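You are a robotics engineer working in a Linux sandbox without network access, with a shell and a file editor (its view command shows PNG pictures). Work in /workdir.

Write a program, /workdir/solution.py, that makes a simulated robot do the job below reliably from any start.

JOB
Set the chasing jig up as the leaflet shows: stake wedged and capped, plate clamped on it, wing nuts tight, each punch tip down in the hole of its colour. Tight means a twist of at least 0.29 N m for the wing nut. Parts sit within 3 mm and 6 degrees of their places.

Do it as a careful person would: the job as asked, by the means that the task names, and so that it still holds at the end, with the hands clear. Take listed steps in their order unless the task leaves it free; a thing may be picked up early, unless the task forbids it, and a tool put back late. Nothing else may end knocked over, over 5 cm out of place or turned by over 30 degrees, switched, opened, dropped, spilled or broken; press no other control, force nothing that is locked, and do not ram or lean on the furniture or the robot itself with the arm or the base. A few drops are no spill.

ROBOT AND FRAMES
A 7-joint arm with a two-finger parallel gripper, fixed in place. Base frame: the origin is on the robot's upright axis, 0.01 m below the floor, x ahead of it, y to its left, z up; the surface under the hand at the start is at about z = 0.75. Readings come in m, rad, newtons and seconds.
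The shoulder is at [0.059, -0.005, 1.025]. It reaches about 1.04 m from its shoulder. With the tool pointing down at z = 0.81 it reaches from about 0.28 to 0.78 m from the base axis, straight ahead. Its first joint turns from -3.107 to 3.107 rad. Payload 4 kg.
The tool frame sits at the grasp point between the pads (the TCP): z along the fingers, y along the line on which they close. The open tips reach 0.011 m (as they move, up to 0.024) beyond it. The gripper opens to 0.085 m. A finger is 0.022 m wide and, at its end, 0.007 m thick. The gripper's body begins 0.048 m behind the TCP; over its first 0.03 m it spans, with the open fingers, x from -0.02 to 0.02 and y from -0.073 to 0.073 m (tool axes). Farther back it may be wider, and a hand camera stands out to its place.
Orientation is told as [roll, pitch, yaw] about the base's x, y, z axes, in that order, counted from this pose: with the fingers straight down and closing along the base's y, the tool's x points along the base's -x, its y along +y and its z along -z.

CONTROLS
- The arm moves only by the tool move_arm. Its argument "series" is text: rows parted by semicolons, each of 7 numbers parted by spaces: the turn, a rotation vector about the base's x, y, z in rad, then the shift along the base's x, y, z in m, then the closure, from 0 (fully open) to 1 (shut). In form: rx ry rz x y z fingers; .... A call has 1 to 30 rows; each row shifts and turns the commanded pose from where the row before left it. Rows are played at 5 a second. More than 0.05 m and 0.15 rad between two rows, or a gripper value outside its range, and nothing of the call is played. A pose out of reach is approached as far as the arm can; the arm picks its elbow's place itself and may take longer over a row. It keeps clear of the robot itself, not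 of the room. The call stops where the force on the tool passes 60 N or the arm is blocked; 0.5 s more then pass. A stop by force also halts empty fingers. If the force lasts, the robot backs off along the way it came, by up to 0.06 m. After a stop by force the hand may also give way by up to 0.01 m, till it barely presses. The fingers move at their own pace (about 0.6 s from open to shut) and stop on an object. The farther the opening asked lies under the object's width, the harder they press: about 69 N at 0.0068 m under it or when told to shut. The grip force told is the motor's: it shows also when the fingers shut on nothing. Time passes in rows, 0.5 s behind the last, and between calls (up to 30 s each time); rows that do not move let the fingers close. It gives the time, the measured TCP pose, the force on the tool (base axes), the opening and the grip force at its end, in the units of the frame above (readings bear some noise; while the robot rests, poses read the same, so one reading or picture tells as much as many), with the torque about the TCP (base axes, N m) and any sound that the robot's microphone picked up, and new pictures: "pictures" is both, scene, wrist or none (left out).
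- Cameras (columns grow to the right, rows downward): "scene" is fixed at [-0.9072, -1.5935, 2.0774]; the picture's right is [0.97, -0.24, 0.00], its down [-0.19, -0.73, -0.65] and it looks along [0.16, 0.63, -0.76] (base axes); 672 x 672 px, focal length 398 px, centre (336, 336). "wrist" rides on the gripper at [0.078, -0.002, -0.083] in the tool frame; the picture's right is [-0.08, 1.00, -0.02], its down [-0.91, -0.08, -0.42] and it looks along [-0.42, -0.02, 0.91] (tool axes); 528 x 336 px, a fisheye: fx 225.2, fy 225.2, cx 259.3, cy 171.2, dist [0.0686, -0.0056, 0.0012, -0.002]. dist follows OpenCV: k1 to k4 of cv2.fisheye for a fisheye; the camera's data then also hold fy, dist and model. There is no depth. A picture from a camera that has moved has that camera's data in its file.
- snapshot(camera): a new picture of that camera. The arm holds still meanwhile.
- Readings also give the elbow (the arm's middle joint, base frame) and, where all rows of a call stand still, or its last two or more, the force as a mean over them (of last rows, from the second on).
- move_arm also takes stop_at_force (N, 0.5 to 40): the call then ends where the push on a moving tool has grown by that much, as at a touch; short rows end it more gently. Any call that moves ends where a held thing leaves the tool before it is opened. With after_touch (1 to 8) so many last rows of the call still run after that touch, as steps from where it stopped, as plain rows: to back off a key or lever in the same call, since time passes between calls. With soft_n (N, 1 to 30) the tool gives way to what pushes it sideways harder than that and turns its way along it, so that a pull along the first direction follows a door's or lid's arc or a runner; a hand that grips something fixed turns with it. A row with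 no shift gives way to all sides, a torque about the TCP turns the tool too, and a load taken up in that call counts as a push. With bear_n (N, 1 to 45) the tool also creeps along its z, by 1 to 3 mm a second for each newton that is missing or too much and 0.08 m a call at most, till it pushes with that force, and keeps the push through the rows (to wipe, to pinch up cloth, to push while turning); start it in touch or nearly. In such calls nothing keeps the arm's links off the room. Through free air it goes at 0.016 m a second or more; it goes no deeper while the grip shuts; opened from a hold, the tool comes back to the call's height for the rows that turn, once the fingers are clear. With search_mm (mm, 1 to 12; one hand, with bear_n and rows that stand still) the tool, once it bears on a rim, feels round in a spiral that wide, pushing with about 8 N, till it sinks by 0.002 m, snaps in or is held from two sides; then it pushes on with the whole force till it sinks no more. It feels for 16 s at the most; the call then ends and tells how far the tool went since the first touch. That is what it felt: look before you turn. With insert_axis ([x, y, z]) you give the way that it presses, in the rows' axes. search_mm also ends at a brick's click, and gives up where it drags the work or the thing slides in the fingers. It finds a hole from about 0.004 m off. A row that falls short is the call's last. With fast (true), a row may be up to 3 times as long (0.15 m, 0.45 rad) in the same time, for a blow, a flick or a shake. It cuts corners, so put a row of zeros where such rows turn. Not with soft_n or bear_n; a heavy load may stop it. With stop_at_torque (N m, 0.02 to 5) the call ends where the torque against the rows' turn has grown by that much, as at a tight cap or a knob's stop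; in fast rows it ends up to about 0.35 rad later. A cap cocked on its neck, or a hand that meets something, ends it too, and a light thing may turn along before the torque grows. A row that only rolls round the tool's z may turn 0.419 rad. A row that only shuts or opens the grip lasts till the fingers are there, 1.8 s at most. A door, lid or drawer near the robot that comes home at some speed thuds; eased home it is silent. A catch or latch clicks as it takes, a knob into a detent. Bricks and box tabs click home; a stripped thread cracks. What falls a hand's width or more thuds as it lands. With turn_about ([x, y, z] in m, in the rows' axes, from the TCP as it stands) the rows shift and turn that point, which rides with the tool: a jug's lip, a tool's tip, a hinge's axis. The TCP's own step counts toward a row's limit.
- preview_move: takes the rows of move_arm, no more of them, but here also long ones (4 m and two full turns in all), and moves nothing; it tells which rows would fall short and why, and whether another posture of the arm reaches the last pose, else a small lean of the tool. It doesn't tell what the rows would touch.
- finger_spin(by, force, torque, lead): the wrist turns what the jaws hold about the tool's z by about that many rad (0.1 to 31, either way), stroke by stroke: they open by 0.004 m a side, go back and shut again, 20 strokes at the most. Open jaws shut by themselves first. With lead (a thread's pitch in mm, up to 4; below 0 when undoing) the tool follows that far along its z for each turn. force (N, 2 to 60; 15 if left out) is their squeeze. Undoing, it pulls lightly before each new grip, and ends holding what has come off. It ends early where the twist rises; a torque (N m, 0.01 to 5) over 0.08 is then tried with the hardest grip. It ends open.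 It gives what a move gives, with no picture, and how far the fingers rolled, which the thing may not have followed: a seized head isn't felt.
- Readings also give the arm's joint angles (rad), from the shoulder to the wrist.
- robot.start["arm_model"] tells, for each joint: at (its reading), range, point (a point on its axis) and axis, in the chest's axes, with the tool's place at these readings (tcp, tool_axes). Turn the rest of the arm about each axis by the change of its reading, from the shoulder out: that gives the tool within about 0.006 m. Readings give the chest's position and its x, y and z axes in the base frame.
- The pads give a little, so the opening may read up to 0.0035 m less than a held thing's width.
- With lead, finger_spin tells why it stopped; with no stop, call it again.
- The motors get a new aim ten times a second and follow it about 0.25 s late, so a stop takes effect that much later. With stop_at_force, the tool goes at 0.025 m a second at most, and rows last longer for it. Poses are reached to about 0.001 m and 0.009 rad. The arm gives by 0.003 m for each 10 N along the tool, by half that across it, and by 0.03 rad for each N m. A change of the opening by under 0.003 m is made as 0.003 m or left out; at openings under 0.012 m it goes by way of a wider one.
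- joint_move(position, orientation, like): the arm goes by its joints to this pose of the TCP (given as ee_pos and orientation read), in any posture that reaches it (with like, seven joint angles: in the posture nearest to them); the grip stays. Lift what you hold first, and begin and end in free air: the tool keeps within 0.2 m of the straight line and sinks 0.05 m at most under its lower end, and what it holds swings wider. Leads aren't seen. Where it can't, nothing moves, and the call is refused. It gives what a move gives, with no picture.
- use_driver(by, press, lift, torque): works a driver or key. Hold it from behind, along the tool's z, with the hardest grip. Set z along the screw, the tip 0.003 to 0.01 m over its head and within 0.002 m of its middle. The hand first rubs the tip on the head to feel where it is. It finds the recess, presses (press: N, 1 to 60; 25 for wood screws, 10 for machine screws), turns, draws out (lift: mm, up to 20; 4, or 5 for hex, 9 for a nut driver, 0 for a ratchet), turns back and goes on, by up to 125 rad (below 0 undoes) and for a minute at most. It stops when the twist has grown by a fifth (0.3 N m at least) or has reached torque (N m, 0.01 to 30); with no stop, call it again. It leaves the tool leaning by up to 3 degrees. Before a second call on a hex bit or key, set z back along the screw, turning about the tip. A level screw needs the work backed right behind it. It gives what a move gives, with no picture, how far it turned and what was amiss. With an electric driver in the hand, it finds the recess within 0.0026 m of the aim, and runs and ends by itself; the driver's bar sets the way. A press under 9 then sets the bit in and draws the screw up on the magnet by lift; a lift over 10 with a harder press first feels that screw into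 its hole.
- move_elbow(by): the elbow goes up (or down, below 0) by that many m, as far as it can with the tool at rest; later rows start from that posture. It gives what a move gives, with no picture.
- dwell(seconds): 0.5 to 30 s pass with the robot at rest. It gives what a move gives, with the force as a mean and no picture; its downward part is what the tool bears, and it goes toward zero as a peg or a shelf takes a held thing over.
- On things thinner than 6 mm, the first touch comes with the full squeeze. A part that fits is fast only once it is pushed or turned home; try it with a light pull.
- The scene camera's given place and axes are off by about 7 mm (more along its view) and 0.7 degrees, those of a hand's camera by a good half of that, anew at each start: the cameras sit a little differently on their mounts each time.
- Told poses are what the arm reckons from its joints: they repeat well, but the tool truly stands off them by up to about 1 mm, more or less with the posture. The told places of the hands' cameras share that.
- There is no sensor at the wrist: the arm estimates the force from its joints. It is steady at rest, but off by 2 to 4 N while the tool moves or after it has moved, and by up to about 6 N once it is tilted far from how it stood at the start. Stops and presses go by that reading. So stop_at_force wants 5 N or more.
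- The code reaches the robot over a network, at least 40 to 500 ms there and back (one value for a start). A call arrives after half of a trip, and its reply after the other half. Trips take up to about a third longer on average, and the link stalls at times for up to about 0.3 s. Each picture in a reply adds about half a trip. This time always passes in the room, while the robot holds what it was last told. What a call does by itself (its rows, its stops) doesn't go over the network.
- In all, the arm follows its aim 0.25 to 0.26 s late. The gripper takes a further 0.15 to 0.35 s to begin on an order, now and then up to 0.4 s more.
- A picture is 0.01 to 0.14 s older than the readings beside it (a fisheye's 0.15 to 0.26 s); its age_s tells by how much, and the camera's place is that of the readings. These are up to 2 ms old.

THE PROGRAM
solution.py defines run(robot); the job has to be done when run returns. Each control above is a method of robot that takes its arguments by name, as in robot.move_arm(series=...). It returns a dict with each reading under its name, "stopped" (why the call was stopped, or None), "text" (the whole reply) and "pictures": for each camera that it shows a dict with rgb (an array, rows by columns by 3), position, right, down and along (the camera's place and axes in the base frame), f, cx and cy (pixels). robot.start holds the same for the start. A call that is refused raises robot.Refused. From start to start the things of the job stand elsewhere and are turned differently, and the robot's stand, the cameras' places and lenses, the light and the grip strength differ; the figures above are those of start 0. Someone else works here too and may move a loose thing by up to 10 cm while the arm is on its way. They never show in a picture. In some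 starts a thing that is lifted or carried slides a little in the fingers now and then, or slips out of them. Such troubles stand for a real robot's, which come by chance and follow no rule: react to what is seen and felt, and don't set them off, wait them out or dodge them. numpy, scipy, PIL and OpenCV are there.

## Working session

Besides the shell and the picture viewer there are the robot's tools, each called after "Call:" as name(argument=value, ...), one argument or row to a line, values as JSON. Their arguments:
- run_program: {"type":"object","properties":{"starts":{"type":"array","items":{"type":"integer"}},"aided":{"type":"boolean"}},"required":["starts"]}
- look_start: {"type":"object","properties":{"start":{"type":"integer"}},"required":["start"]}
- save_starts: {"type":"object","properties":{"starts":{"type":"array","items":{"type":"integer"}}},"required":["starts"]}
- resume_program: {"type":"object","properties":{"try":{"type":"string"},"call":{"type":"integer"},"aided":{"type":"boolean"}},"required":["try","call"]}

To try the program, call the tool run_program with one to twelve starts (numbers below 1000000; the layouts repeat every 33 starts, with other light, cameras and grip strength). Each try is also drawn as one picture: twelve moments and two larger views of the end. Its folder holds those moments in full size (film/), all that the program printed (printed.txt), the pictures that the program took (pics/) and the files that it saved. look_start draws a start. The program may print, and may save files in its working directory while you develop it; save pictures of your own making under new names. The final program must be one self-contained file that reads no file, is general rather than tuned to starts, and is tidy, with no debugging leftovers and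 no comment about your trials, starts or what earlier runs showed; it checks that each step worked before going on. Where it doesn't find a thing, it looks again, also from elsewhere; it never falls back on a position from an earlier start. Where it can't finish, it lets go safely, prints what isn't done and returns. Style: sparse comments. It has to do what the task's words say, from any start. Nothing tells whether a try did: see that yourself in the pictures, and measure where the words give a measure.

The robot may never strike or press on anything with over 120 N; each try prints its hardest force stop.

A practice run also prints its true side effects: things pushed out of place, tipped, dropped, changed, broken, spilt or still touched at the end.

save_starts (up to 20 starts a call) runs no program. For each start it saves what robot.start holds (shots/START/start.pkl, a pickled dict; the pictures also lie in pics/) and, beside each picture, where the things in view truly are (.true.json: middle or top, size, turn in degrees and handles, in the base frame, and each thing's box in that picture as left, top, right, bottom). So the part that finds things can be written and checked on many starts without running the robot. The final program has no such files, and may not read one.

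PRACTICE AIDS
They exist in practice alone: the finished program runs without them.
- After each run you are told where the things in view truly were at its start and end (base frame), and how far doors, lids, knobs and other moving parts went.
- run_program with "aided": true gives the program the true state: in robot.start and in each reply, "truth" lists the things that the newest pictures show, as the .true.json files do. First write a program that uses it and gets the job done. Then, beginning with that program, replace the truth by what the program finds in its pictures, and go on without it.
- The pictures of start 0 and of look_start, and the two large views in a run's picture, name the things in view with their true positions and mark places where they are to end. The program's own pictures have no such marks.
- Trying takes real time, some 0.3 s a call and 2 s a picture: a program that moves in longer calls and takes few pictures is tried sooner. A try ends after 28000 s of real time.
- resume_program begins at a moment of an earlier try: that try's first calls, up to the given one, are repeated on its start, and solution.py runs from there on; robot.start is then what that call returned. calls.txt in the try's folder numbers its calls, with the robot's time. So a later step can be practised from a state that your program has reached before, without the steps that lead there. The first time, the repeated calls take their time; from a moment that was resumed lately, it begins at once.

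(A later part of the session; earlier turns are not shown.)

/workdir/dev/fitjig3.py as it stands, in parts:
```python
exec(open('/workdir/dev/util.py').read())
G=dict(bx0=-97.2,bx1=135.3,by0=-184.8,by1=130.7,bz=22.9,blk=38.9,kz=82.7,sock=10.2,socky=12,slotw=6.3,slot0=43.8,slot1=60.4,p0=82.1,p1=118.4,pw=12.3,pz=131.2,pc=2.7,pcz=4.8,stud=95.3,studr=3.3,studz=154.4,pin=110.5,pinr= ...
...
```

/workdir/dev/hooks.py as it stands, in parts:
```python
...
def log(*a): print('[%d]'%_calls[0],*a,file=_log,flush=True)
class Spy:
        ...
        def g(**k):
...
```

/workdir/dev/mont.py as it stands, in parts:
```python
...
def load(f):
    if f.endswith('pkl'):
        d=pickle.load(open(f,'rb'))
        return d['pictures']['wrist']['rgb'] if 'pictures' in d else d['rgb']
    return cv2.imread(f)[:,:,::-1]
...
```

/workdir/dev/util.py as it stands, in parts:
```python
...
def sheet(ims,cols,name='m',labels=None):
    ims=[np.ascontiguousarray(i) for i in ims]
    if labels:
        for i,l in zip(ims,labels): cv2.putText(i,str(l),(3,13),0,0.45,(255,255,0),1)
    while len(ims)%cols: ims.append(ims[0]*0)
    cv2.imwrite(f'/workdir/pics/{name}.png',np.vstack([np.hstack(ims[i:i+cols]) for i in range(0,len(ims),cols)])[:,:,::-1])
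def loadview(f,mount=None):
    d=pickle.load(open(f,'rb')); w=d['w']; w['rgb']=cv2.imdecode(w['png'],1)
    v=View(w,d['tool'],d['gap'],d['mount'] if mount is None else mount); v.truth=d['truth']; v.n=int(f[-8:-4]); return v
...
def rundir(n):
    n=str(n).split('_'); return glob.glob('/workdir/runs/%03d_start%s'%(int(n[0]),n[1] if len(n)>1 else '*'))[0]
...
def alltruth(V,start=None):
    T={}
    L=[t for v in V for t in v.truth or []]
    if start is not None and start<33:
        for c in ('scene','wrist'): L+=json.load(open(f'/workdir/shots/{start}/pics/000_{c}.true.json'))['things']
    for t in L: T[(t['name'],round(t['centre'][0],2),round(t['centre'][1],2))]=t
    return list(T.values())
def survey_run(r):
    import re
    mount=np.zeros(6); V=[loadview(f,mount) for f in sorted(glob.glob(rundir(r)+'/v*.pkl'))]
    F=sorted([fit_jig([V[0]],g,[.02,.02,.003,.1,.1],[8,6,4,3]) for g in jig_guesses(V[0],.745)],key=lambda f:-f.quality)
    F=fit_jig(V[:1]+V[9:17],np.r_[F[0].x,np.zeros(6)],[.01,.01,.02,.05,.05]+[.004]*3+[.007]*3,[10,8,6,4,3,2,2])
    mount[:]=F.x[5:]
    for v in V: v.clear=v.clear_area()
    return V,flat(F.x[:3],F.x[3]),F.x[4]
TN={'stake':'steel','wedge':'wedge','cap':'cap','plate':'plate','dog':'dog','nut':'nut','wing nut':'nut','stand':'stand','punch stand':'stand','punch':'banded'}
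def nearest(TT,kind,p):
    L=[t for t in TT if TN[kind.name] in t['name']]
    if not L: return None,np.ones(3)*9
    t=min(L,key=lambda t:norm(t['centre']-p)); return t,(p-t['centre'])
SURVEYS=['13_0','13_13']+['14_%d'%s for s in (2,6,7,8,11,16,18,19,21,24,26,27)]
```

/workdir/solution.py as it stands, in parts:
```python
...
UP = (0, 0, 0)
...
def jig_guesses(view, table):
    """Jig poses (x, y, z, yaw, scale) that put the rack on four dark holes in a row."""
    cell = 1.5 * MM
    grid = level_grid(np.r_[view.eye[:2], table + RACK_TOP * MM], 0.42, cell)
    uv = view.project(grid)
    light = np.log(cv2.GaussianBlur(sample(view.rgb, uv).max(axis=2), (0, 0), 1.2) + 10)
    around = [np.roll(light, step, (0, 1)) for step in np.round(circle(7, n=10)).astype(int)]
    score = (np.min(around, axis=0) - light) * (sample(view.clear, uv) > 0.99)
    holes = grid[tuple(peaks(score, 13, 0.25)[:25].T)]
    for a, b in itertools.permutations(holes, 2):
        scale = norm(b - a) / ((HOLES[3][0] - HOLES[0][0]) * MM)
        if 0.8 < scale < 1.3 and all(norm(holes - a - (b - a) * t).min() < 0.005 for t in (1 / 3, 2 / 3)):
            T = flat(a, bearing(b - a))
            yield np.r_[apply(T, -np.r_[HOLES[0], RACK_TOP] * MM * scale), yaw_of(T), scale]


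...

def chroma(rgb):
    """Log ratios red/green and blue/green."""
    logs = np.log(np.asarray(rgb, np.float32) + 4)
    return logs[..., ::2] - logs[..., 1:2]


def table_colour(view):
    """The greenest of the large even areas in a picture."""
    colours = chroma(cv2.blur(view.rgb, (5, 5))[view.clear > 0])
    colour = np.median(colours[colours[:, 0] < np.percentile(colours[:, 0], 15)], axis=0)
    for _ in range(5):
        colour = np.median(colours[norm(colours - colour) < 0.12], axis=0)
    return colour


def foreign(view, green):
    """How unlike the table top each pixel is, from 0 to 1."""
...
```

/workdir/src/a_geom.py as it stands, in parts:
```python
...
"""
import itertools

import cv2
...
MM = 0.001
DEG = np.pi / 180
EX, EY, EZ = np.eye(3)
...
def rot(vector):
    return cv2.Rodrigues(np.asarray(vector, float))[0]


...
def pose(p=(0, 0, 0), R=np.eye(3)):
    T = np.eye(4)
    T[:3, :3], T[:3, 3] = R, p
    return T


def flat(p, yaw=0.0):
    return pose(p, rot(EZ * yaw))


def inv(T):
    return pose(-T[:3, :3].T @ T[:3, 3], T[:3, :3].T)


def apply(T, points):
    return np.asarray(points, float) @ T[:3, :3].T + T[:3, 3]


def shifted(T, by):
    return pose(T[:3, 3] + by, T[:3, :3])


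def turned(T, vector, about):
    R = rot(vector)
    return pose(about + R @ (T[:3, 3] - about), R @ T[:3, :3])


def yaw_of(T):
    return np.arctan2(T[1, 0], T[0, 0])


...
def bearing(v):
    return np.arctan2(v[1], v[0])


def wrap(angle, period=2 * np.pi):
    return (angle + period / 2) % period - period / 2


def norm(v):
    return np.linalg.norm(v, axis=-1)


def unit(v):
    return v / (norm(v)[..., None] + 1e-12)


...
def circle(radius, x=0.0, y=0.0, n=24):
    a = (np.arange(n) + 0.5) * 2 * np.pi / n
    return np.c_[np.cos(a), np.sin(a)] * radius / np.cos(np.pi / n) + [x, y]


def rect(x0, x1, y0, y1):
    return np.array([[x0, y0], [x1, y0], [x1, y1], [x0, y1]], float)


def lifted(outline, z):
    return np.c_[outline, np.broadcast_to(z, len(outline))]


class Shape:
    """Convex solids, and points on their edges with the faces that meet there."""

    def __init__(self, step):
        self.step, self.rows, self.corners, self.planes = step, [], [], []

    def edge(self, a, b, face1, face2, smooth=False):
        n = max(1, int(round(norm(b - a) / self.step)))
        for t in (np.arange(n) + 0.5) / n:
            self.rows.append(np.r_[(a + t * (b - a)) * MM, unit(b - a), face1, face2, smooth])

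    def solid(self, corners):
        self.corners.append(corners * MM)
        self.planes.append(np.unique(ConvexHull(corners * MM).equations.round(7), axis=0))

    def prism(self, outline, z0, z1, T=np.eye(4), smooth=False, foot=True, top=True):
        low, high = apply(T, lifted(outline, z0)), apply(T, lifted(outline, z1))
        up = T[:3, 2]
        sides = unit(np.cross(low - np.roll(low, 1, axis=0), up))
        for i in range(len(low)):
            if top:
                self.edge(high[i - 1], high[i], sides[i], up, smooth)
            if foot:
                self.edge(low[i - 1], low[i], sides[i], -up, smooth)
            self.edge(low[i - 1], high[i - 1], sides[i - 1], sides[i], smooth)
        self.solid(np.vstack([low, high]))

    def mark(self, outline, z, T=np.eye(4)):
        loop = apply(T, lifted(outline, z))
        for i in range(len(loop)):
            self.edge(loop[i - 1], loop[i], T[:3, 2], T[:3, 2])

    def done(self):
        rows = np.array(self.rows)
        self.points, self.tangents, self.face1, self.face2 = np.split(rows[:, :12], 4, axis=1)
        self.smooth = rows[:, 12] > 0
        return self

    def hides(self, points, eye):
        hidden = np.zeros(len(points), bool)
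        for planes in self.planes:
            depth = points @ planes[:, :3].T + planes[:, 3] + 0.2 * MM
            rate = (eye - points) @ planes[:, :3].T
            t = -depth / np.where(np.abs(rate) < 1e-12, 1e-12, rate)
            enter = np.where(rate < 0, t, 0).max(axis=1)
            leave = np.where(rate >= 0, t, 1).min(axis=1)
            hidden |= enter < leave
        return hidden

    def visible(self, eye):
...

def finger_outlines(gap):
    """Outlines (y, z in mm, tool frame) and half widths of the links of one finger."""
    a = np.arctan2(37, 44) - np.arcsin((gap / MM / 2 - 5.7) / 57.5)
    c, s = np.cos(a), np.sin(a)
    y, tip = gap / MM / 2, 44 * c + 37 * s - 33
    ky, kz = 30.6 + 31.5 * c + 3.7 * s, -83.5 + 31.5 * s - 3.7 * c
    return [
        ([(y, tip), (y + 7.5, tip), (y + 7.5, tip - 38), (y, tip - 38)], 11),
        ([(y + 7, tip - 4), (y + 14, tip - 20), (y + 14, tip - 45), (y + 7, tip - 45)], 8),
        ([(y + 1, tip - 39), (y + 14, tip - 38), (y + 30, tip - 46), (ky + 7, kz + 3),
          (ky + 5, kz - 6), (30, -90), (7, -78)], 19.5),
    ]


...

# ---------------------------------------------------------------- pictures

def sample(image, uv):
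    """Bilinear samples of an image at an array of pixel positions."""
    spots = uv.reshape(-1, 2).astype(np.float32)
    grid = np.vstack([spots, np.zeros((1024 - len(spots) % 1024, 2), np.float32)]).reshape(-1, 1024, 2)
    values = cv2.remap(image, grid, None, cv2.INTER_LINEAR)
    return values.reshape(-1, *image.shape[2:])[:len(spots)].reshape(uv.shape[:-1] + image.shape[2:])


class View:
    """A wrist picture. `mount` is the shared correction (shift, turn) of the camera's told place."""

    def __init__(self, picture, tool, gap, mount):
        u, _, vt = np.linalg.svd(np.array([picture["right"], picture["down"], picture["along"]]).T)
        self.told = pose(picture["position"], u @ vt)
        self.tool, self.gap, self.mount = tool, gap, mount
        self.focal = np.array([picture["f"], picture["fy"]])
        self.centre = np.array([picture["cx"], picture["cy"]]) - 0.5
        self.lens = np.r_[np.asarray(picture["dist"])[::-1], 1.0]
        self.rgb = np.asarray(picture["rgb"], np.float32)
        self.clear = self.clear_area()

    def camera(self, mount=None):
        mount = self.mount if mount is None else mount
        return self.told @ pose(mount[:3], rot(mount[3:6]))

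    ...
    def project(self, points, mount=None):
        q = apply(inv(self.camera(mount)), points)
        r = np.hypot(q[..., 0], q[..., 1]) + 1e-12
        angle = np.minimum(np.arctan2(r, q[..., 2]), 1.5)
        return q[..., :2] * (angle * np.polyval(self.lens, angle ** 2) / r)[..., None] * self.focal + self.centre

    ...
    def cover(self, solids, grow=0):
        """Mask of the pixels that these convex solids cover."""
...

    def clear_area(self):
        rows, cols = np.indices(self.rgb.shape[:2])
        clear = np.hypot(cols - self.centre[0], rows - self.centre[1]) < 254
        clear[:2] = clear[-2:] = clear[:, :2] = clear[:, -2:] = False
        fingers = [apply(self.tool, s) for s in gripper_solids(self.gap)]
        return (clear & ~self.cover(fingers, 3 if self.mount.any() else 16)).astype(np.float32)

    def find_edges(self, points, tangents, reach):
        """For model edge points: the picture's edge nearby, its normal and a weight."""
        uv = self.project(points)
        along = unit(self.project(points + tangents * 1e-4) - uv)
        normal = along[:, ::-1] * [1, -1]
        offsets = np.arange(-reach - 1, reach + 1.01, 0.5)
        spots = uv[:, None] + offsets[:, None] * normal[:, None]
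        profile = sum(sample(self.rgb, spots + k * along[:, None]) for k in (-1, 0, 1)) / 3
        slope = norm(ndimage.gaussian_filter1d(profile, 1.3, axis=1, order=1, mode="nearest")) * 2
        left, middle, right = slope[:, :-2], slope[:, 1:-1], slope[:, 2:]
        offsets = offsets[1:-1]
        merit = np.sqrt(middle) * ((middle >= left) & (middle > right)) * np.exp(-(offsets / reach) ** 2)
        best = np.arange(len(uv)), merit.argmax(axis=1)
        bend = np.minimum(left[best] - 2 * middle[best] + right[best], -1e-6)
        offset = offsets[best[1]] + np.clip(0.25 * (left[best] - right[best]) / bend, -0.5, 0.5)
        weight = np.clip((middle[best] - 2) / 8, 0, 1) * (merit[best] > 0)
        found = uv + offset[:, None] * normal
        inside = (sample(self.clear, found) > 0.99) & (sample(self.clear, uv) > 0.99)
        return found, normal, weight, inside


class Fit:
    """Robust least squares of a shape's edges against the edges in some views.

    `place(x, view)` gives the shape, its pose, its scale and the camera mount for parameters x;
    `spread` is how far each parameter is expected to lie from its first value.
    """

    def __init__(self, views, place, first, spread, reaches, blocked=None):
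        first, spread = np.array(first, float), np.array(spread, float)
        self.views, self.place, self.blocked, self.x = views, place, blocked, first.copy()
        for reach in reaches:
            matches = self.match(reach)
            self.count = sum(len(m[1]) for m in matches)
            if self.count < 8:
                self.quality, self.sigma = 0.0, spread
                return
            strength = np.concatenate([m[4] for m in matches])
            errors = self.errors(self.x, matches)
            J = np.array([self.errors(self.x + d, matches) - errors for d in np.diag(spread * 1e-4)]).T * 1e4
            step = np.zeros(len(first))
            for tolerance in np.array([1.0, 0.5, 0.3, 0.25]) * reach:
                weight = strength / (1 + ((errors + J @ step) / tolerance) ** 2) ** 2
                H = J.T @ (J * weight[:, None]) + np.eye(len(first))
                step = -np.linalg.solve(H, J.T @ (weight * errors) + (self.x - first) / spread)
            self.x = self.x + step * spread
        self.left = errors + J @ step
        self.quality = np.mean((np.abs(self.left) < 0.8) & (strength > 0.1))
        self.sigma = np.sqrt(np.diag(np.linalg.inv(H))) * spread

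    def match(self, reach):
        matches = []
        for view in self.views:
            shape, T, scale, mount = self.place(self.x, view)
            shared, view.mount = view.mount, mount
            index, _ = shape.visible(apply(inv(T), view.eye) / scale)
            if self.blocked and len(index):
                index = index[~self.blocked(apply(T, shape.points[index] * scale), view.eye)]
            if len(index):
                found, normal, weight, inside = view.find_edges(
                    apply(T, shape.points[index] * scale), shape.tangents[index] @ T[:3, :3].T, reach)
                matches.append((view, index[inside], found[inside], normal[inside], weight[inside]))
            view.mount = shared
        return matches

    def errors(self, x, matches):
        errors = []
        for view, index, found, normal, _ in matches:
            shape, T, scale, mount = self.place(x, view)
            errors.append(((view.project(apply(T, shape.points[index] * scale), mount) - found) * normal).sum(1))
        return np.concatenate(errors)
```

```bash
cd /workdir && cp -r src dev/src_v0 && python3 - <<'EOF'
s=open('src/a_geom.py').read()
a=s.index("class Shape:"); b=s.index("    def hides(self")
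s=s[:a]+'''class Shape:
    """Convex solids, and points on their edges with the faces that meet there."""

    def __init__(self, step, mm):
        self.step, self.mm, self.rows, self.corners, self.planes = step, mm, [], [], []

    def edge(self, a, b, face1, face2, smooth=False):
        n = max(1, int(round(norm(b - a) / self.step)))
        for t in (np.arange(n) + 0.5) / n:
            self.rows.append(np.r_[(a + t * (b - a)) * self.mm, unit(b - a), face1, face2, smooth])

    def solid(self, corners):
        self.corners.append(corners * self.mm)
        self.planes.append(np.unique(ConvexHull(corners * self.mm).equations.round(7), axis=0))

    def prism(self, outline, z0, z1, T=np.eye(4), smooth=False, foot=True, top=True):
        low, high = apply(T, lifted(outline, z0)), apply(T, lifted(outline, z1))
        up = T[:3, 2]
        sides = unit(np.cross(low - np.roll(low, 1, axis=0), up))
        for i in range(len(low)):
            if top:
                self.edge(high[i - 1], high[i], sides[i], up, smooth)
            if foot:
                self.edge(low[i - 1], low[i], sides[i], -up, smooth)
            self.edge(low[i - 1], high[i - 1], sides[i - 1], sides[i], smooth)
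        self.solid(np.vstack([low, high]))

    def mark(self, outline, z, T=np.eye(4)):
        loop = apply(T, lifted(outline, z))
        for i in range(len(loop)):
            self.edge(loop[i - 1], loop[i], T[:3, 2], T[:3, 2])

    def finish(self):
        rows = np.array(self.rows)
        self.points, self.tangents, self.face1, self.face2 = np.split(rows[:, :12], 4, axis=1)
        self.smooth = rows[:, 12] > 0

'''+s[b:]
a=s.index("def finger_outlines(gap)"); b=s.index("# ---------------------------------------------------------------- pictures")
pictures=s[b:]; s=s[:b].rstrip()+"\n"
s=s.replace("import itertools\n","import functools\nimport itertools\n")
open('src/a_geom.py','w').write(s)

a=pictures.index("class Fit:")
pictures=pictures[:a]
pictures=pictures.replace('''class View:''','''def chroma(rgb):
    """Log ratios red/green and blue/green."""
    logs = np.log(np.asarray(rgb, np.float32) + 4)
    return logs[..., ::2] - logs[..., 1:2]


def edge_field(rgb):
    """Per pixel, the direction of the edge as a doubled angle from the first axis; clear edges have length 1."""
    image = cv2.GaussianBlur(np.dstack([np.log(rgb[..., 1] + 4), 2 * chroma(rgb)]), (0, 0), 0.7)
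    dx, dy = np.gradient(image, axis=(0, 1))
    tensor = np.dstack([(dy * dy - dx * dx).sum(2), (-2 * dx * dy).sum(2), (dx * dx + dy * dy).sum(2)])
    tensor = cv2.GaussianBlur(tensor, (0, 0), 0.7)
    return tensor[..., :2] / (tensor[..., 2:] + 0.003)


class View:''')
pictures=pictures.replace('''        self.clear = self.clear_area()

    def camera''','''
    def camera''').replace('''    def clear_area(self):
''','''    @functools.cached_property
    def clear(self):
''').replace('''    def find_edges(self, points, tangents, reach):
        """For model edge points: the picture's edge nearby, its normal and a weight."""
        uv = self.project(points)
        along = unit(self.project(points + tangents * 1e-4) - uv)
''','''    @functools.cached_property
    def edges(self):
        return edge_field(self.rgb)

    @functools.cached_property
    def green(self):
        """The table top's chroma: the greenest of the large even areas."""
        colours = chroma(cv2.blur(self.rgb, (5, 5))[self.clear > 0])[::7]
        colour = np.median(colours[colours[:, 0] < np.percentile(colours[:, 0], 12)], axis=0)
        for _ in range(5):
            colour = np.average(colours, axis=0, weights=(norm(colours - colour) < 0.07) + 1e-9)
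        return colour

    @functools.cached_property
    def foreign(self):
        """How unlike the table top each pixel is, from 0 to 1."""
        rgb = cv2.GaussianBlur(self.rgb, (0, 0), 0.8)
        tint, light = norm(chroma(rgb) - self.green), np.log(rgb[..., 1] + 4)
        plain = (tint < 0.07) * self.clear + np.float32(1e-4)
        usual = cv2.blur(light * plain, (41, 41)) / cv2.blur(plain, (41, 41))
        return np.clip(np.hypot(tint / 0.08, (light - usual) / 0.4) - 0.75, 0, 1).astype(np.float32)

    def trace(self, shape, T, keep=None, mount=None):
        """A shape's visible edge points: their indices, which are outline, their pixels and directions."""
        eye = self.camera(mount)[:3, 3]
        index, outline = shape.visible(apply(np.linalg.inv(T), eye))
        points = apply(T, shape.points[index])
        uv = self.project(points, mount)
        along = unit(self.project(apply(T, shape.points[index] + shape.tangents[index] * 1e-4), mount) - uv)
        use = (sample(self.clear, uv) > 0.99) & (keep(points, eye) if keep else True)
        return index[use], outline[use], uv[use], along[use]

    def find_edges(self, uv, along, reach):
        """For model edge pixels: the picture's edge nearby, its normal and a weight."""
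''').replace('''        inside = (sample(self.clear, found) > 0.99) & (sample(self.clear, uv) > 0.99)
        return found, normal, weight, inside
''','''        return found, normal, weight * (sample(self.clear, found) > 0.99)
''')
pictures+='''class Fit:
    """Robust least squares of a shape's edges against the edges in some views.

    `place(x)` gives the shape's pose for parameters x, and `spread` how far each is expected to lie
    from its first value. With `calibrate`, the last six parameters are the camera mount.
    """

    def __init__(self, shape, views, place, first, spread, reaches, keep=None, calibrate=False):
        def errors(x):
            T, mount = place(x), x[-6:] if calibrate else None
            return np.concatenate([((view.project(apply(T, points), mount) - found) * normal).sum(1)
                                   for view, points, found, normal, _ in matches])

        first, spread = np.array(first, float), np.array(spread, float)
        self.x, self.quality = first, 0.0
        for reach in reaches:
            matches = []
            for view in views:
                index, _, uv, along = view.trace(shape, place(self.x), keep, self.x[-6:] if calibrate else None)
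                if len(index) > 5:
                    matches.append((view, shape.points[index], *view.find_edges(uv, along, reach)))
            if not matches:
                break
            strength, misfit = np.concatenate([m[4] for m in matches]), errors(self.x)
            J = np.array([errors(self.x + d) - misfit for d in np.diag(spread * 1e-4)]).T * 1e4
            step = np.zeros(len(first))
            for tolerance in np.array([1.0, 0.5, 0.3, 0.25]) * reach:
                weight = strength / (1 + ((misfit + J @ step) / tolerance) ** 2) ** 2
                H = J.T @ (J * weight[:, None]) + np.eye(len(first))
                step = -np.linalg.solve(H, J.T @ (weight * misfit) + (self.x - first) / spread)
            self.x = self.x + step * spread
            self.quality = np.mean((np.abs(misfit + J @ step) < 0.8) & (strength > 0.1))
        self.T = place(self.x)


def agreement(shape, T, views, keep=None):
    """How well the views show a shape: edge support, contrast with the table top, and warmth of its colour."""
    support, weights, contrast, warmth = [], [], [], []
    for view in views:
        index, outline, uv, along = view.trace(shape, T, keep)
        angle = 2 * np.arctan2(along[:, 0], along[:, 1])
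        support.extend((sample(view.edges, uv) * np.c_[np.cos(angle), np.sin(angle)]).sum(1))
        weights.extend(np.where(outline, 1, 0.4))
        normal = along[:, ::-1] * [1, -1]
        bulge = view.project(apply(T, shape.points[index] + (shape.face1 + shape.face2)[index] * 1e-4)) - uv
        out = (2.5 * normal * np.sign((bulge * normal).sum(1))[:, None])[outline]
        contrast.extend(sample(view.foreign, uv[outline] - out) - sample(view.foreign, uv[outline] + 1.4 * out))
        warmth.extend(chroma(sample(view.rgb, uv[outline] - out)) - view.green)
    if len(contrast) < 10:
        return 0.0, 0.0, np.zeros(2)
    return np.average(support, weights=weights), np.mean(contrast), np.median(warmth, axis=0)
'''
open('src/c_pictures.py','w').write("\n\n"+pictures)
EOF
mv src/c_arm.py src/e_arm.py
cat > src/b_parts.py <<'EOF'


# ---------------------------------------------------------------- models

ORIGIN = UP = (0, 0, 0)
FRONT = pose(R=np.array([[0, 0, -1], [-1, 0, 0], [0, 1, 0]]))
SIDE = pose(R=rot(EX * np.pi / 2))
POSTS = [flat(ORIGIN, k * 120 * DEG) for k in range(3)]
HOLES = [(-50.6 + 44.7 * k, -158.3) for k in range(4)]
BOARD_TOP, BLOCK_TOP, RACK_TOP, POST_TOP, STUD_TOP = 23.1, 82.4, 71.9, 131.1, 154.5
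BLOCK, STUD, SLOT_FLOOR = 38.9, 95.3, 44


def draw_jig(shape):
    shape.prism(rect(-96.7, 134.8, -184.1, 130.1), 0, BOARD_TOP)
    shape.prism(rect(-BLOCK, BLOCK, -BLOCK, BLOCK), BOARD_TOP, BLOCK_TOP)
    shape.mark(rect(-9.8, 9.8, -11.8, 11.8), BLOCK_TOP)
    shape.mark(rect(-6.2, 6.2, SLOT_FLOOR, 60.4), BLOCK, FRONT)
    post = np.array([(82.2, BOARD_TOP), (118.1, BOARD_TOP), (118.1, POST_TOP), (84.6, POST_TOP), (82.2, 126)])
    for T in POSTS:
        shape.prism(post, -12.3, 12.3, T @ SIDE)
        shape.prism(circle(3.1, STUD, n=12), POST_TOP, STUD_TOP, T, smooth=True, foot=False)
    shape.prism(rect(-69.4, 102.7, -175.5, -141.1), BOARD_TOP, RACK_TOP)
    for x, y in HOLES:
        shape.mark(circle(14.2, x, y, 16), RACK_TOP)
        shape.mark(circle(6.8, x, y, 12), RACK_TOP)
    for x, y in rect(-83, 121, -170, 116):
        shape.solid(np.vstack([lifted(circle(9, x, y, 6), z) for z in (BOARD_TOP, BOARD_TOP + 7)]))


def draw_stake(shape):
    shape.prism(circle(24, n=36), 51, 73.2, smooth=True)
    shape.prism(rect(-9.8, 9.8, -11.6, 11.6), 0, 51, top=False)
    for yaw in (0, np.pi):
        shape.mark(rect(-6.5, 6.5, 10.8, 29.2), 9.8, flat(ORIGIN, yaw) @ FRONT)


def draw_wedge(shape):
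    shape.prism(np.array([(-60.5, 0), (60.5, 0), (60.5, 9.8), (-60.5, 19.2)]), -5.8, 5.8, SIDE)


def draw_cap(shape):
    shape.prism(circle(28.2, n=48), 0, 16.3, smooth=True)


def draw_plate(shape):
    shape.prism(circle(79.2, n=64), 17, 18.4, smooth=True)
    shape.solid(np.vstack([lifted(circle(52), 0), lifted(circle(76), 17)]))


def draw_dog(shape):
    half = [(-25.7, 4.6), (-15.3, 10.5), (22.9, 10.5)]
    shape.prism(np.array([(x, -y) for x, y in half] + half[::-1]), 0, 9.8)
    shape.mark(circle(4.2, n=14), 9.8)
    shape.mark(circle(2.6, 15.3, n=10), 9.8)


def draw_nut(shape):
    shape.prism(circle(7.4), 0, 10.6, smooth=True)
    wing = np.array([(6.8, 2.8), (13, 5.5), (18.4, 10.2), (19.2, 14), (18.7, 18.3), (16, 19.8), (11.8, 19), (6.8, 10.6)])
    for yaw in (0, np.pi):
        shape.prism(wing, -1.7, 1.7, flat(ORIGIN, yaw) @ FRONT, smooth=True)


def draw_punch(shape):
    shape.prism(circle(5.9), 0, 94.5, smooth=True, foot=False)


def draw_stand(shape):
    shape.prism(rect(-89.5, 89.5, -29, 29), 0, 50.5)


def draw_keeper(shape):
    shape.prism(rect(-38.5, 38.5, -38.5, 38.5), 0, 38)


class Kind:
    """A kind of thing. Each rest is a tilt that it can lie at, and the turn after which it looks the same."""

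    def __init__(self, name, draw, step, rests):
        self.name, self.draw, self.step, self.tilts = name, draw, step, rests

    def resize(self, scale):
        self.mm = scale * MM
        self.shape = Shape(self.step, self.mm)
        self.draw(self.shape)
        self.shape.finish()
        self.corners = np.vstack(self.shape.corners)
        self.middle = (self.corners.min(axis=0) + self.corners.max(axis=0)) / 2
        self.radius = norm(self.corners - self.middle).max()
        self.rests = []
        for tilt, period in self.tilts:
            R = rot(np.array(tilt) * DEG)
            lowest = (self.corners @ R.T)[:, 2].min()
            self.rests.append((pose(np.r_[-(R @ self.middle)[:2], -lowest], R), period * DEG))


JIG = Kind("jig", draw_jig, 6, [])
STAKE = Kind("stake", draw_stake, 2, [(UP, 0)])
WEDGE = Kind("wedge", draw_wedge, 3, [(UP, 360)])
CAP = Kind("cap", draw_cap, 3, [(UP, 0)])
PLATE = Kind("plate", draw_plate, 6, [(UP, 0)])
DOG = Kind("dog", draw_dog, 2, [(UP, 360)])
NUT = Kind("wing nut", draw_nut, 1.5, [(UP, 180), ((0, 90, 0), 360)])
PUNCH = Kind("punch", draw_punch, 2, [(UP, 0)])
STAND = Kind("punch stand", draw_stand, 6, [(UP, 180)])
KEEPER = Kind("keeper", draw_keeper, 6, [(UP, 90)])
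KINDS = [JIG, STAKE, WEDGE, CAP, PLATE, DOG, NUT, PUNCH, STAND, KEEPER]


class Thing:
    def __init__(self, kind, T):
        self.kind, self.T = kind, T

    @property
    def middle(self):
        return apply(self.T, self.kind.middle)

    def solids(self):
        return [apply(self.T, corners) for corners in self.kind.shape.corners]


def unhidden(things):
    """A test for which points an eye sees past these things."""
    def keep(points, eye):
        seen = np.ones(len(points), bool)
        for thing in things:
            back = inv(thing.T)
            seen &= ~thing.kind.shape.hides(apply(back, points), apply(back, eye))
        return seen
    return keep
EOF
cat > src/d_see.py <<'EOF'


# ---------------------------------------------------------------- finding things

def level_grid(centre, half, cell):
    steps = np.arange(-round(half / cell), round(half / cell) + 1) * cell
    return centre + steps[:, None, None] * EX + steps[None, :, None] * EY


def peaks(score, size, floor):
    spots = np.argwhere((score == ndimage.maximum_filter(score, size)) & (score > floor))
    return spots[np.argsort(-score[tuple(spots.T)])]


def disc(radius):
    return cv2.getStructuringElement(cv2.MORPH_ELLIPSE, (2 * radius + 1,) * 2)


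def fill(image, corners, value):
    """Paints the hull of some (row, column) positions."""
    cv2.fillConvexPoly(image, cv2.convexHull(np.round(corners[:, 1::-1] * 16).astype(np.int32)), value, shift=4)


def sized_pose(x):
    return flat(x[:3], x[3]) @ np.diag([x[4], x[4], x[4], 1])


def jig_guesses(view, table):
    """Jig poses (x, y, z, yaw, scale) that put the rack on four dark holes in a row."""
    grid = level_grid(np.r_[view.eye[:2], table + RACK_TOP * MM], 0.42, 1.5 * MM)
    uv = view.project(grid)
    light = np.log(cv2.GaussianBlur(sample(view.rgb, uv).max(axis=2), (0, 0), 1.2) + 10)
    around = [np.roll(light, step, (0, 1)) for step in np.round(circle(7, n=10)).astype(int)]
    score = (np.min(around, axis=0) - light) * (sample(view.clear, uv) > 0.99)
    holes = grid[tuple(peaks(score, 13, 0.25)[:25].T)]
    for a, b in itertools.permutations(holes, 2):
        scale = norm(b - a) / ((HOLES[3][0] - HOLES[0][0]) * MM)
        if 0.8 < scale < 1.3 and all(norm(holes - a - (b - a) * t).min() < 0.005 for t in (1 / 3, 2 / 3)):
            T = flat(a, bearing(b - a))
            yield np.r_[apply(T, -np.r_[HOLES[0], RACK_TOP] * MM * scale), yaw_of(T), scale]


def top_view(views, grid, known):
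    """Edge field and foreignness on a level grid, blended from the views, and how well each cell was seen."""
    total, weights = np.zeros(grid.shape, np.float32), np.zeros(grid.shape[:2], np.float32)
    solids = [solid for thing in known for solid in thing.solids()]
    for view in views:
        reach = 1.3 * (view.eye[2] - grid[0, 0, 2])
        rows = np.flatnonzero(np.abs(grid[:, 0, 0] - view.eye[0]) < reach)
        cols = np.flatnonzero(np.abs(grid[0, :, 1] - view.eye[1]) < reach)
        if min(len(rows), len(cols)) < 5:
            continue
        near = np.s_[rows[0]:rows[-1] + 1, cols[0]:cols[-1] + 1]
        uv, rays = view.project(grid[near]), view.eye - grid[near]
        weight = sample(view.clear * ~view.cover(solids, 1), uv) * (0.3 / norm(rays)) ** 4 * unit(rays)[..., 2] ** 6
        total[near] += weight[..., None] * np.dstack([edge_field(sample(view.rgb, uv)), sample(view.foreign, uv)])
        weights[near] += weight
    return total / (weights[..., None] + 1e-3), weights


def template(kind, T, cell, size):
    """What `top_view` would show of a thing near the origin."""
    index, _ = kind.shape.visible(apply(inv(T), 2 * EZ))
    spots = np.round(apply(T, kind.shape.points[index])[:, :2] / cell).astype(int) + size
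    angles = 2 * bearing(T[:3, :3] @ kind.shape.tangents[index].T)
    image = np.zeros((2 * size + 1, 2 * size + 1, 3), np.float32)
    np.add.at(image, tuple(spots.T), np.c_[np.cos(angles), np.sin(angles), 0 * angles] / len(index))
    inside = np.zeros(image.shape[:2], np.uint8)
    for corners in kind.shape.corners:
        fill(inside, apply(T, corners) / cell + size, 1)
    ring = cv2.dilate(inside, disc(3)) - inside
    image[..., 2] = (inside / inside.sum() - ring / ring.sum()) / 2
    return image


def guesses(kind, views, centre, half, cell, known, count):
    """Likely poses of a thing that rests at the height of `centre`, a few for each way it can lie."""
    size = int(kind.radius / cell) + 5
    grid = level_grid(centre, half + size * cell, cell)
    for rest, period in kind.rests:
        index, _ = kind.shape.visible(apply(inv(rest), 2 * EZ))
        seen, _ = top_view(views, grid + EZ * np.median(apply(rest, kind.shape.points[index])[:, 2]), known)
        yaws = np.linspace(0, period, int(period * min(size / 3, 10)) + 1, endpoint=False)
        best, best_yaw = 0, 0
        for yaw in yaws:
            score = cv2.matchTemplate(seen, template(kind, flat(ORIGIN, yaw) @ rest, cell, size), cv2.TM_CCORR)
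            best, best_yaw = np.maximum(best, score), np.where(score > best, yaw, best_yaw)
        for i, j in peaks(best, size, 0.3)[:count]:
            yield flat(grid[i + size, j + size], best_yaw[i, j]) @ rest


def settle(kind, T, views, keep, reaches=(5, 3, 2, 2)):
    """The best fitting pose near T for a thing that keeps its tilt and about its height."""
    middle = apply(T, kind.middle)
    return Fit(kind.shape, views, lambda x: shifted(turned(T, EZ * x[3], middle), x[:3]),
               np.zeros(4), [0.005, 0.005, 0.0001, 0.2], reaches, keep).T


def best_views(views, point, count=3):
    clear = [view for view in views if sample(view.clear, view.project(point[None]))[0] > 0.99]
    return sorted(clear, key=lambda view: norm(view.eye - point))[:count]
EOF
python3 - <<'EOF'
s=open('/workdir/dev/util.py').read()
a=s.index("def survey_run"); b=s.index("TN={")
s=s[:a]+'''def survey_run(r):
    mount=np.zeros(6); V=[loadview(f,mount) for f in sorted(glob.glob(rundir(r)+'/v*.pkl'))]; JIG.resize(1)
    F=max([Fit(JIG.shape,[V[0]],sized_pose,g,[.02,.02,.003,.1,.1],[8,6,4,3]) for g in jig_guesses(V[0],.745)],key=lambda f:f.quality)
    F=Fit(JIG.shape,V,sized_pose,np.r_[F.x,np.zeros(6)],[.01,.01,.02,.05,.05]+[.004]*3+[.007]*3,[10,8,6,4,3,2,2],calibrate=True)
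    mount[:]=F.x[5:]
    for v in V: del v.clear
    for k in KINDS: k.resize(F.x[4])
    return V,flat(F.x[:3],F.x[3]),F.x[4]
'''+s[b:].replace("TN={","TN={'keeper':'keeper',")
open('/workdir/dev/util.py','w').write(s)
EOF
cat > dev/o.py <<'EOF'
exec(open('/workdir/dev/util.py').read())
R=[]
for r in SURVEYS[int(sys.argv[1])::2]:
    V,J,s=survey_run(r); TT=alltruth(V,int(r[3:])); known=[Thing(JIG,J)]; keep=unhidden(known); t=time.time()
    for kind,n in ((PLATE,1),(STAND,1),(KEEPER,1),(STAKE,1),(CAP,1),(WEDGE,1),(DOG,3),(NUT,3)):
        for T in guesses(kind,V[:9],J[:3,3],.66,.002,known,n+4):
            W=best_views(V[:9],T[:3,3])
            for yaw in ((0,np.pi) if kind in (WEDGE,DOG,NUT) else (0,)):
                U=settle(kind,turned(T,EZ*yaw,apply(T,kind.middle)),W,keep); a,c,w=agreement(kind.shape,U,W,keep); tt,d=nearest(TT,kind,apply(U,kind.middle))
                R.append(dict(r=r,k=kind.name,a=a,c=c,w=w,d=d,T=U,t=tt,n=len(W)))
    print(r,round(time.time()-t),'dz',round((J[2,3]-[t for t in TT if 'dog' in t['name']][0]['foot_top_z'][0])*1000,1),end='; ')
pickle.dump(R,open('dev/R%s.pkl'%sys.argv[1],'wb'))
EOF
export OMP_NUM_THREADS=1; python3 dev/o.py 0 & python3 dev/o.py 1; wait
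cat > dev/o2.py <<'EOF'
exec(open('/workdir/dev/util.py').read())
R=sum([pickle.load(open(f'dev/R{i}.pkl','rb')) for i in (0,1)],[])
for k in sorted({x['k'] for x in R}):
    def yerr(x):
        T=x['T']; y=x['t']['yaw']*DEG
        if k=='dog': return wrap(yaw_of(T)-y)
        if k=='wedge': return wrap(yaw_of(T)-y-np.pi/2)
        if k=='wing nut': return wrap(bearing(T[:3,2])-y+np.pi/2) if T[2,2]<.5 else 9
        return 0
    L=[x for x in R if x['k']==k]
    good=[x for x in L if norm(x['d'])<.005 and abs(yerr(x))<.2]; flip=[x for x in L if norm(x['d'])<.012 and abs(yerr(x))>=.2]; bad=[x for x in L if norm(x['d'])>.03]
    f=lambda L,g,q:np.percentile([g(x) for x in L],q).round(2) if L else ''
    print(k,len({(x['r'],tuple(x['t']['centre'])) for x in good}),'a',f(good,lambda x:x['a'],[0,50]),'c',f(good,lambda x:x['c'],[0,50]),'sum',f(good,lambda x:x['a']+x['c']/2,[0,10,50]),'flip',f(flip,lambda x:x['a']+x['c']/2,[50,100]),'bad',f(bad,lambda x:x['a']+x['c']/2,[50,90,100]),'w',f(good,lambda x:x['w'][0],[0,100]),f(good,lambda x:x['w'][1],[0,100]),'err',f(good,lambda x:norm(x['d'][:2])*1000,[50,100]),f(good,lambda x:abs(yerr(x))/DEG,[100]))
EOF
python3 dev/o2.py
```

```text
13_0 15 dz 0.1; 14_2 16 dz 1.3; 14_7 16 dz 0.2; 14_11 15 dz 0.3; 14_18 15 dz -0.2; 14_21 14 dz 0.5; 14_26 16 dz 0.3; 13_13 14 dz 0.1; 14_6 15 dz -0.1; 14_8 16 dz 0.8; 14_16 15 dz -0.7; 14_19 15 dz -0.1; 14_24 15 dz -0.7; 14_27 16 dz -0.1; cap 14 a [0.91 0.93] c [0.72 0.93] sum [1.29 1.32 1.4 ] flip  bad [0.45 0.69 0.82] w [0.48 0.66] [-0.44 -0.09] err [0.74 1.59] [0.]
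dog 42 a [0.56 0.65] c [0.4  0.97] sum [0.81 1.02 1.14] flip [0.95 1.06] bad [0.61 0.81 0.89] w [0.12 0.22] [0.07 0.22] err [0.57 2.1 ] [1.54]
keeper 13 a [0.76 0.83] c [0.26 0.68] sum [0.89 1.06 1.19] flip  bad [0.29 0.52 1.27] w [0.28 0.39] [-0.29 -0.06] err [0.47 1.09] [0.]
plate 14 a [0.81 0.87] c [0.47 0.69] sum [1.1  1.12 1.23] flip  bad [0.24 0.3  0.42] w [0.26 0.38] [-0.53 -0.26] err [0.7 1.7] [0.]
punch stand 14 a [0.73 0.79] c [0.48 0.65] sum [0.97 1.08 1.11] flip  bad [0.25 0.47 0.71] w [0.27 0.39] [-0.32 -0.01] err [0.62 1.05] [0.]
stake 14 a [0.49 0.68] c [0.41 0.81] sum [0.69 0.84 1.07] flip  bad [0.19 0.39 0.57] w [0.09 0.21] [-0.01  0.11] err [0.49 1.32] [0.]
wedge 14 a [0.64 0.84] c [0.66 0.95] sum [1.02 1.16 1.31] flip [1.2  1.26] bad [0.77 0.96 1.04] w [0.15 0.36] [-0.26  0.02] err [0.78 1.51] [0.75]
wing nut 41 a [0.41 0.54] c [0.44 0.73] sum [0.65 0.79 0.9 ] flip [0.27 0.37] bad [0.44 0.64 0.8 ] w [0.15 0.44] [-0.61  0.15] err [0.92 2.39] [3.54]
```

```bash
cd /workdir && grep -o "joint angles=[^]]*" runs/013_start0/trace.txt | sed -n '1~4p' | cut -c14-; sed -n 3p runs/013_start0/trace.txt | cut -c1-400
cat > src/f_bench.py <<'EOF'


# ---------------------------------------------------------------- the bench

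CELL = 2 * MM
SLOTS = (-64.5, -21.5, 21.5, 64.5)


def opened(mask, radius):
    return cv2.morphologyEx(mask.astype(np.uint8), cv2.MORPH_OPEN, disc(int(radius / CELL))) > 0


def rating(thing, views, keep):
    """From about 0.7 up, the views show the thing there."""
    support, contrast, colour = agreement(thing.kind.shape, thing.T, views, keep)
    warmth = colour[0] - colour[1]
    off_colour = {STAKE: warmth - 0.25, DOG: warmth - 0.2, CAP: 0.4 - warmth}.get(thing.kind, 0)
    return support + contrast / 2 - np.clip(3 * off_colour, 0, 0.6)


def refined(kind, T, views, keep):
    """The thing that fits best near a guess, tried either way round, and its rating."""
    turns = (0, np.pi) if kind in (WEDGE, DOG) else (0,)
    things = [Thing(kind, settle(kind, turned(T, EZ * turn, apply(T, kind.middle)), views, keep)) for turn in turns]
    return max(((rating(thing, views, keep), thing) for thing in things), key=lambda pair: pair[0])


def colour_at(points, views, keep):
    """The chroma of the most strongly coloured of the looks that the views had at some points."""
    colours = [chroma(sample(view.rgb, view.project(points)))[
        keep(points, view.eye) & (sample(view.clear, view.project(points)) > 0.99)] - view.green for view in views]
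    colours = [np.median(colour, axis=0) for colour in colours if len(colour) > len(points) / 2]
    return np.median(sorted(colours, key=norm)[len(colours) // 2:], axis=0) if colours else np.zeros(2)


class Bench:
    """What is known of the table: the jig with the parts on it, loose things, and the heights of all else."""

    def __init__(self, jig):
        self.jig, self.z = jig, jig[2, 3]
        self.grid = level_grid(jig[:3, 3], 0.85, CELL)
        self.placed, self.loose = [Thing(JIG, jig)], []

    def others(self, thing=None):
        return [other for other in self.placed + self.loose if other is not thing]

    def cells(self, points):
        return (points[..., :2] - self.grid[0, 0, :2]) / CELL

    def at(self, image, points):
        i, j = np.clip(np.round(self.cells(points)).astype(int), 0, len(image) - 1).T
        return image[i, j]

    def chart(self, views):
        """Maps the table top. What is broad or lies beyond it counts as a wall, other unknown things as low."""
        seen, weight = top_view(views, self.grid, self.others())
        foreign = seen[..., 2] > 0.5
        covered = cv2.dilate(self.relief(self.others()), disc(4)) > self.z
        labels, _ = ndimage.label(opened(~foreign & (weight > 0.004), 0.008) | covered)
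        self.table = np.zeros(foreign.shape, np.uint8)
        fill(self.table, np.argwhere(labels == self.at(labels, self.jig[:3, 3])), 1)
        unknown = (foreign | (weight <= 0.004)) & ~covered & (self.table > 0)
        beyond = (ndimage.distance_transform_edt(self.table == 0) * CELL > 0.07) & (norm(self.grid[..., :2]) > 0.6)
        self.bulky = opened(unknown, 0.02)
        self.clutter = np.float32(self.z + np.where(opened(unknown, 0.05) | beyond, 0.34, 0.05 * opened(unknown, 0.004)))

    def relief(self, things):
        heights = np.zeros(self.grid.shape[:2], np.float32)
        for solid in sorted((solid for thing in things for solid in thing.solids()), key=lambda s: s[:, 2].max()):
            fill(heights, self.cells(solid), solid[:, 2].max())
        return heights

    def take_stock(self, views, counts):
        """Finds up to so many things of each kind on the table."""
        self.loose = []
        for group in ((PLATE, STAND, KEEPER, CAP, STAKE), (WEDGE, DOG, NUT)):
            self.chart(views)
            keep, found = unhidden(self.others()), []
            for kind in group:
                for T in guesses(kind, views, self.jig[:3, 3], 0.7, CELL, self.others(), counts[kind] + 6):
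                    if self.at(self.table, T[:3, 3]) and (PLATE in group or not self.at(self.bulky, T[:3, 3])):
                        found.append(refined(kind, T, best_views(views, T[:3, 3]), keep))
            for score, thing in sorted(found, key=lambda pair: -pair[0]):
                room = sum(other.kind is thing.kind for other in self.loose) < counts[thing.kind]
                if score > 0.6 and room and self.at(self.relief(self.others()), thing.middle) < self.z:
                    self.loose.append(thing); thing.score = score
                    if thing.kind is STAND:
                        self.loose += [Thing(PUNCH, thing.T @ pose(np.array([x, 0, 6]) * STAND.mm)) for x in SLOTS]
        self.chart(views)
EOF
cat > dev/o.py <<'EOF'
exec(open('/workdir/dev/util.py').read())
for r in SURVEYS[int(sys.argv[1])::2]:
    V,J,s=survey_run(r); TT=alltruth(V,int(r[3:])); t=time.time(); B=Bench(J)
    B.take_stock(V[:9],{k:3 if k in (DOG,NUT) else 1 for k in KINDS})
    print(r,round(time.time()-t),len(B.loose),[(x.kind.name,x.middle.round(3),round(x.score,2)) for x in B.loose if norm(nearest(TT,x.kind,x.middle)[1])>.004])
    keep=unhidden([])
    rings=[colour_at(apply(J,lifted(circle(10.5,x,y,8),RACK_TOP)*JIG.mm),best_views(V,apply(J,np.r_[x,y,70]*MM),8),unhidden(B.placed)) for x,y in HOLES]
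    bands={nearest(TT,PUNCH,p.middle)[0]['name'][0]:colour_at(apply(p.T,np.outer([72,76,80],EZ)*JIG.mm),[v for v in best_views(V,p.middle,8) if unit(v.eye-p.middle)[2]<.85],unhidden(B.others(p))) for p in B.loose if p.kind is PUNCH}
    if int(sys.argv[1]): print('   ',(np.array(rings)*10).round().astype(int).tolist(),(np.array([bands[k] for k in 'rygb'])*10).round().astype(int).tolist())
    H=np.maximum(B.clutter,B.relief(B.others()))-B.z
    pickle.dump(dict(J=J,s=s,clutter=B.clutter.astype(np.float16),table=B.table,loose=[(x.kind.name,x.T) for x in B.loose],cam=inv(V[0].tool)@V[0].camera()),open(f'dev/bench_{r[3:]}.pkl','wb'))
    im=np.dstack([np.sqrt(np.clip(H,0,1)/.34)*255]*3); im[...,1]+=40*B.table; im=np.clip(im,0,255).astype(np.uint8)
    G=apply(J,level_grid(np.zeros(3),.8,.004))[120:350]; c=B.cells(G)[...,::-1].astype(np.float32)
    cv2.imwrite(f'pics/h_{r[3:]}.png',cv2.remap(im,c,None,0)[::-1,::-1])
EOF
export OMP_NUM_THREADS=1; python3 dev/o.py 0 > /tmp/o0 & python3 dev/o.py 1; wait; cat /tmp/o0
python3 -c "
exec(open('/workdir/dev/util.py').read())
sheet([cv2.imread(f'pics/h_{r[3:]}.png') for r in SURVEYS],4,labels=SURVEYS)"
```

```text
[-0.175, 0.052, -0.246, 1.829, 0.016, 1.08, -0.017
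[0.354, 0.885, -0.325, 0.794, 0.311, 1.148, -0.166
[-0.286, 0.661, -0.232, 1.218, 0.175, 0.929, -0.094
[-0.712, 0.663, -0.178, 1.107, 0.112, 1.236, -0.007
[-0.082, 0.241, -0.597, 1.827, 0.185, 0.979, -0.229
[-0.478, 0.639, -0.218, 1.227, -0.291, 1.421, -1.216
[-0.557, 0.03, -0.538, 2.372, 0.01, 0.129, 0.016
[-0.356, 0.572, -0.494, 1.44, 0.278, 1.199, 0.698
[-0.459, 0.717, -0.819, 1.26, 0.51, 1.368, 1.941
[0.103, 0.716, 0.08, 1.438, -0.065, 0.993, -1.532
[-0.323, 0.707, -0.621, 1.623, 0.475, 0.969, 1.145
3 move_arm {'n': 11, 'd': [95.8, 339.8, -52.3], 'g': 85.0} -> ee_pos=[0.529, 0.3647, 0.9916] orientation=[0.005, 0.138, -2.536] ft_force=[-0.7, -0.3, -0.3] torque=[-0.03, -0.3, -0.12] finger_gap=0.0851 grip_force=0.2 joint angles=[0.456, 0.66, -0.414, 1.159, 0.293, 1.239, -0.244] joints allow=[3.491, -3.665]
13_13 18 16 [('dog', array([ 0.68 , -0.358,  0.742]), np.float64(0.68)), ('wing nut', array([ 0.665, -0.064,  0.747]), np.float64(0.63))]
    [[11, 3], [1, -6], [-7, -6], [-3, 9]] [[15, 2], [5, -19], [-6, -8], [-2, 8]]
14_6 20 16 []
    [[13, 0], [2, -10], [-7, -7], [-2, 8]] [[17, 1], [5, -30], [-9, -10], [-4, 8]]
14_8 20 16 []
    [[12, 1], [3, -9], [-6, -5], [-2, 8]] [[14, 0], [5, -21], [-7, -8], [-2, 8]]
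14_16 18 16 []
    [[11, -1], [2, -9], [-6, -5], [-2, 7]] [[12, -1], [4, -15], [-5, -7], [-2, 6]]
14_19 18 16 []
    [[11, -2], [2, -7], [-7, -5], [-1, 8]] [[15, -1], [5, -19], [-7, -7], [-1, 8]]
14_24 19 16 []
    [[10, 0], [2, -5], [-6, -4], [-1, 7]] [[15, 0], [4, -15], [-6, -6], [-3, 8]]
14_27 20 16 []
    [[11, 0], [2, -5], [-6, -6], [-2, 7]] [[13, -6], [4, -25], [-6, -7], [-1, 7]]
13_0 20 16 []
14_2 20 16 []
14_7 19 16 []
14_11 19 16 []
14_18 18 16 [('keeper', array([0.759, 0.236, 0.764]), np.float64(1.27))]
14_21 18 16 []
14_26 20 16 []
```

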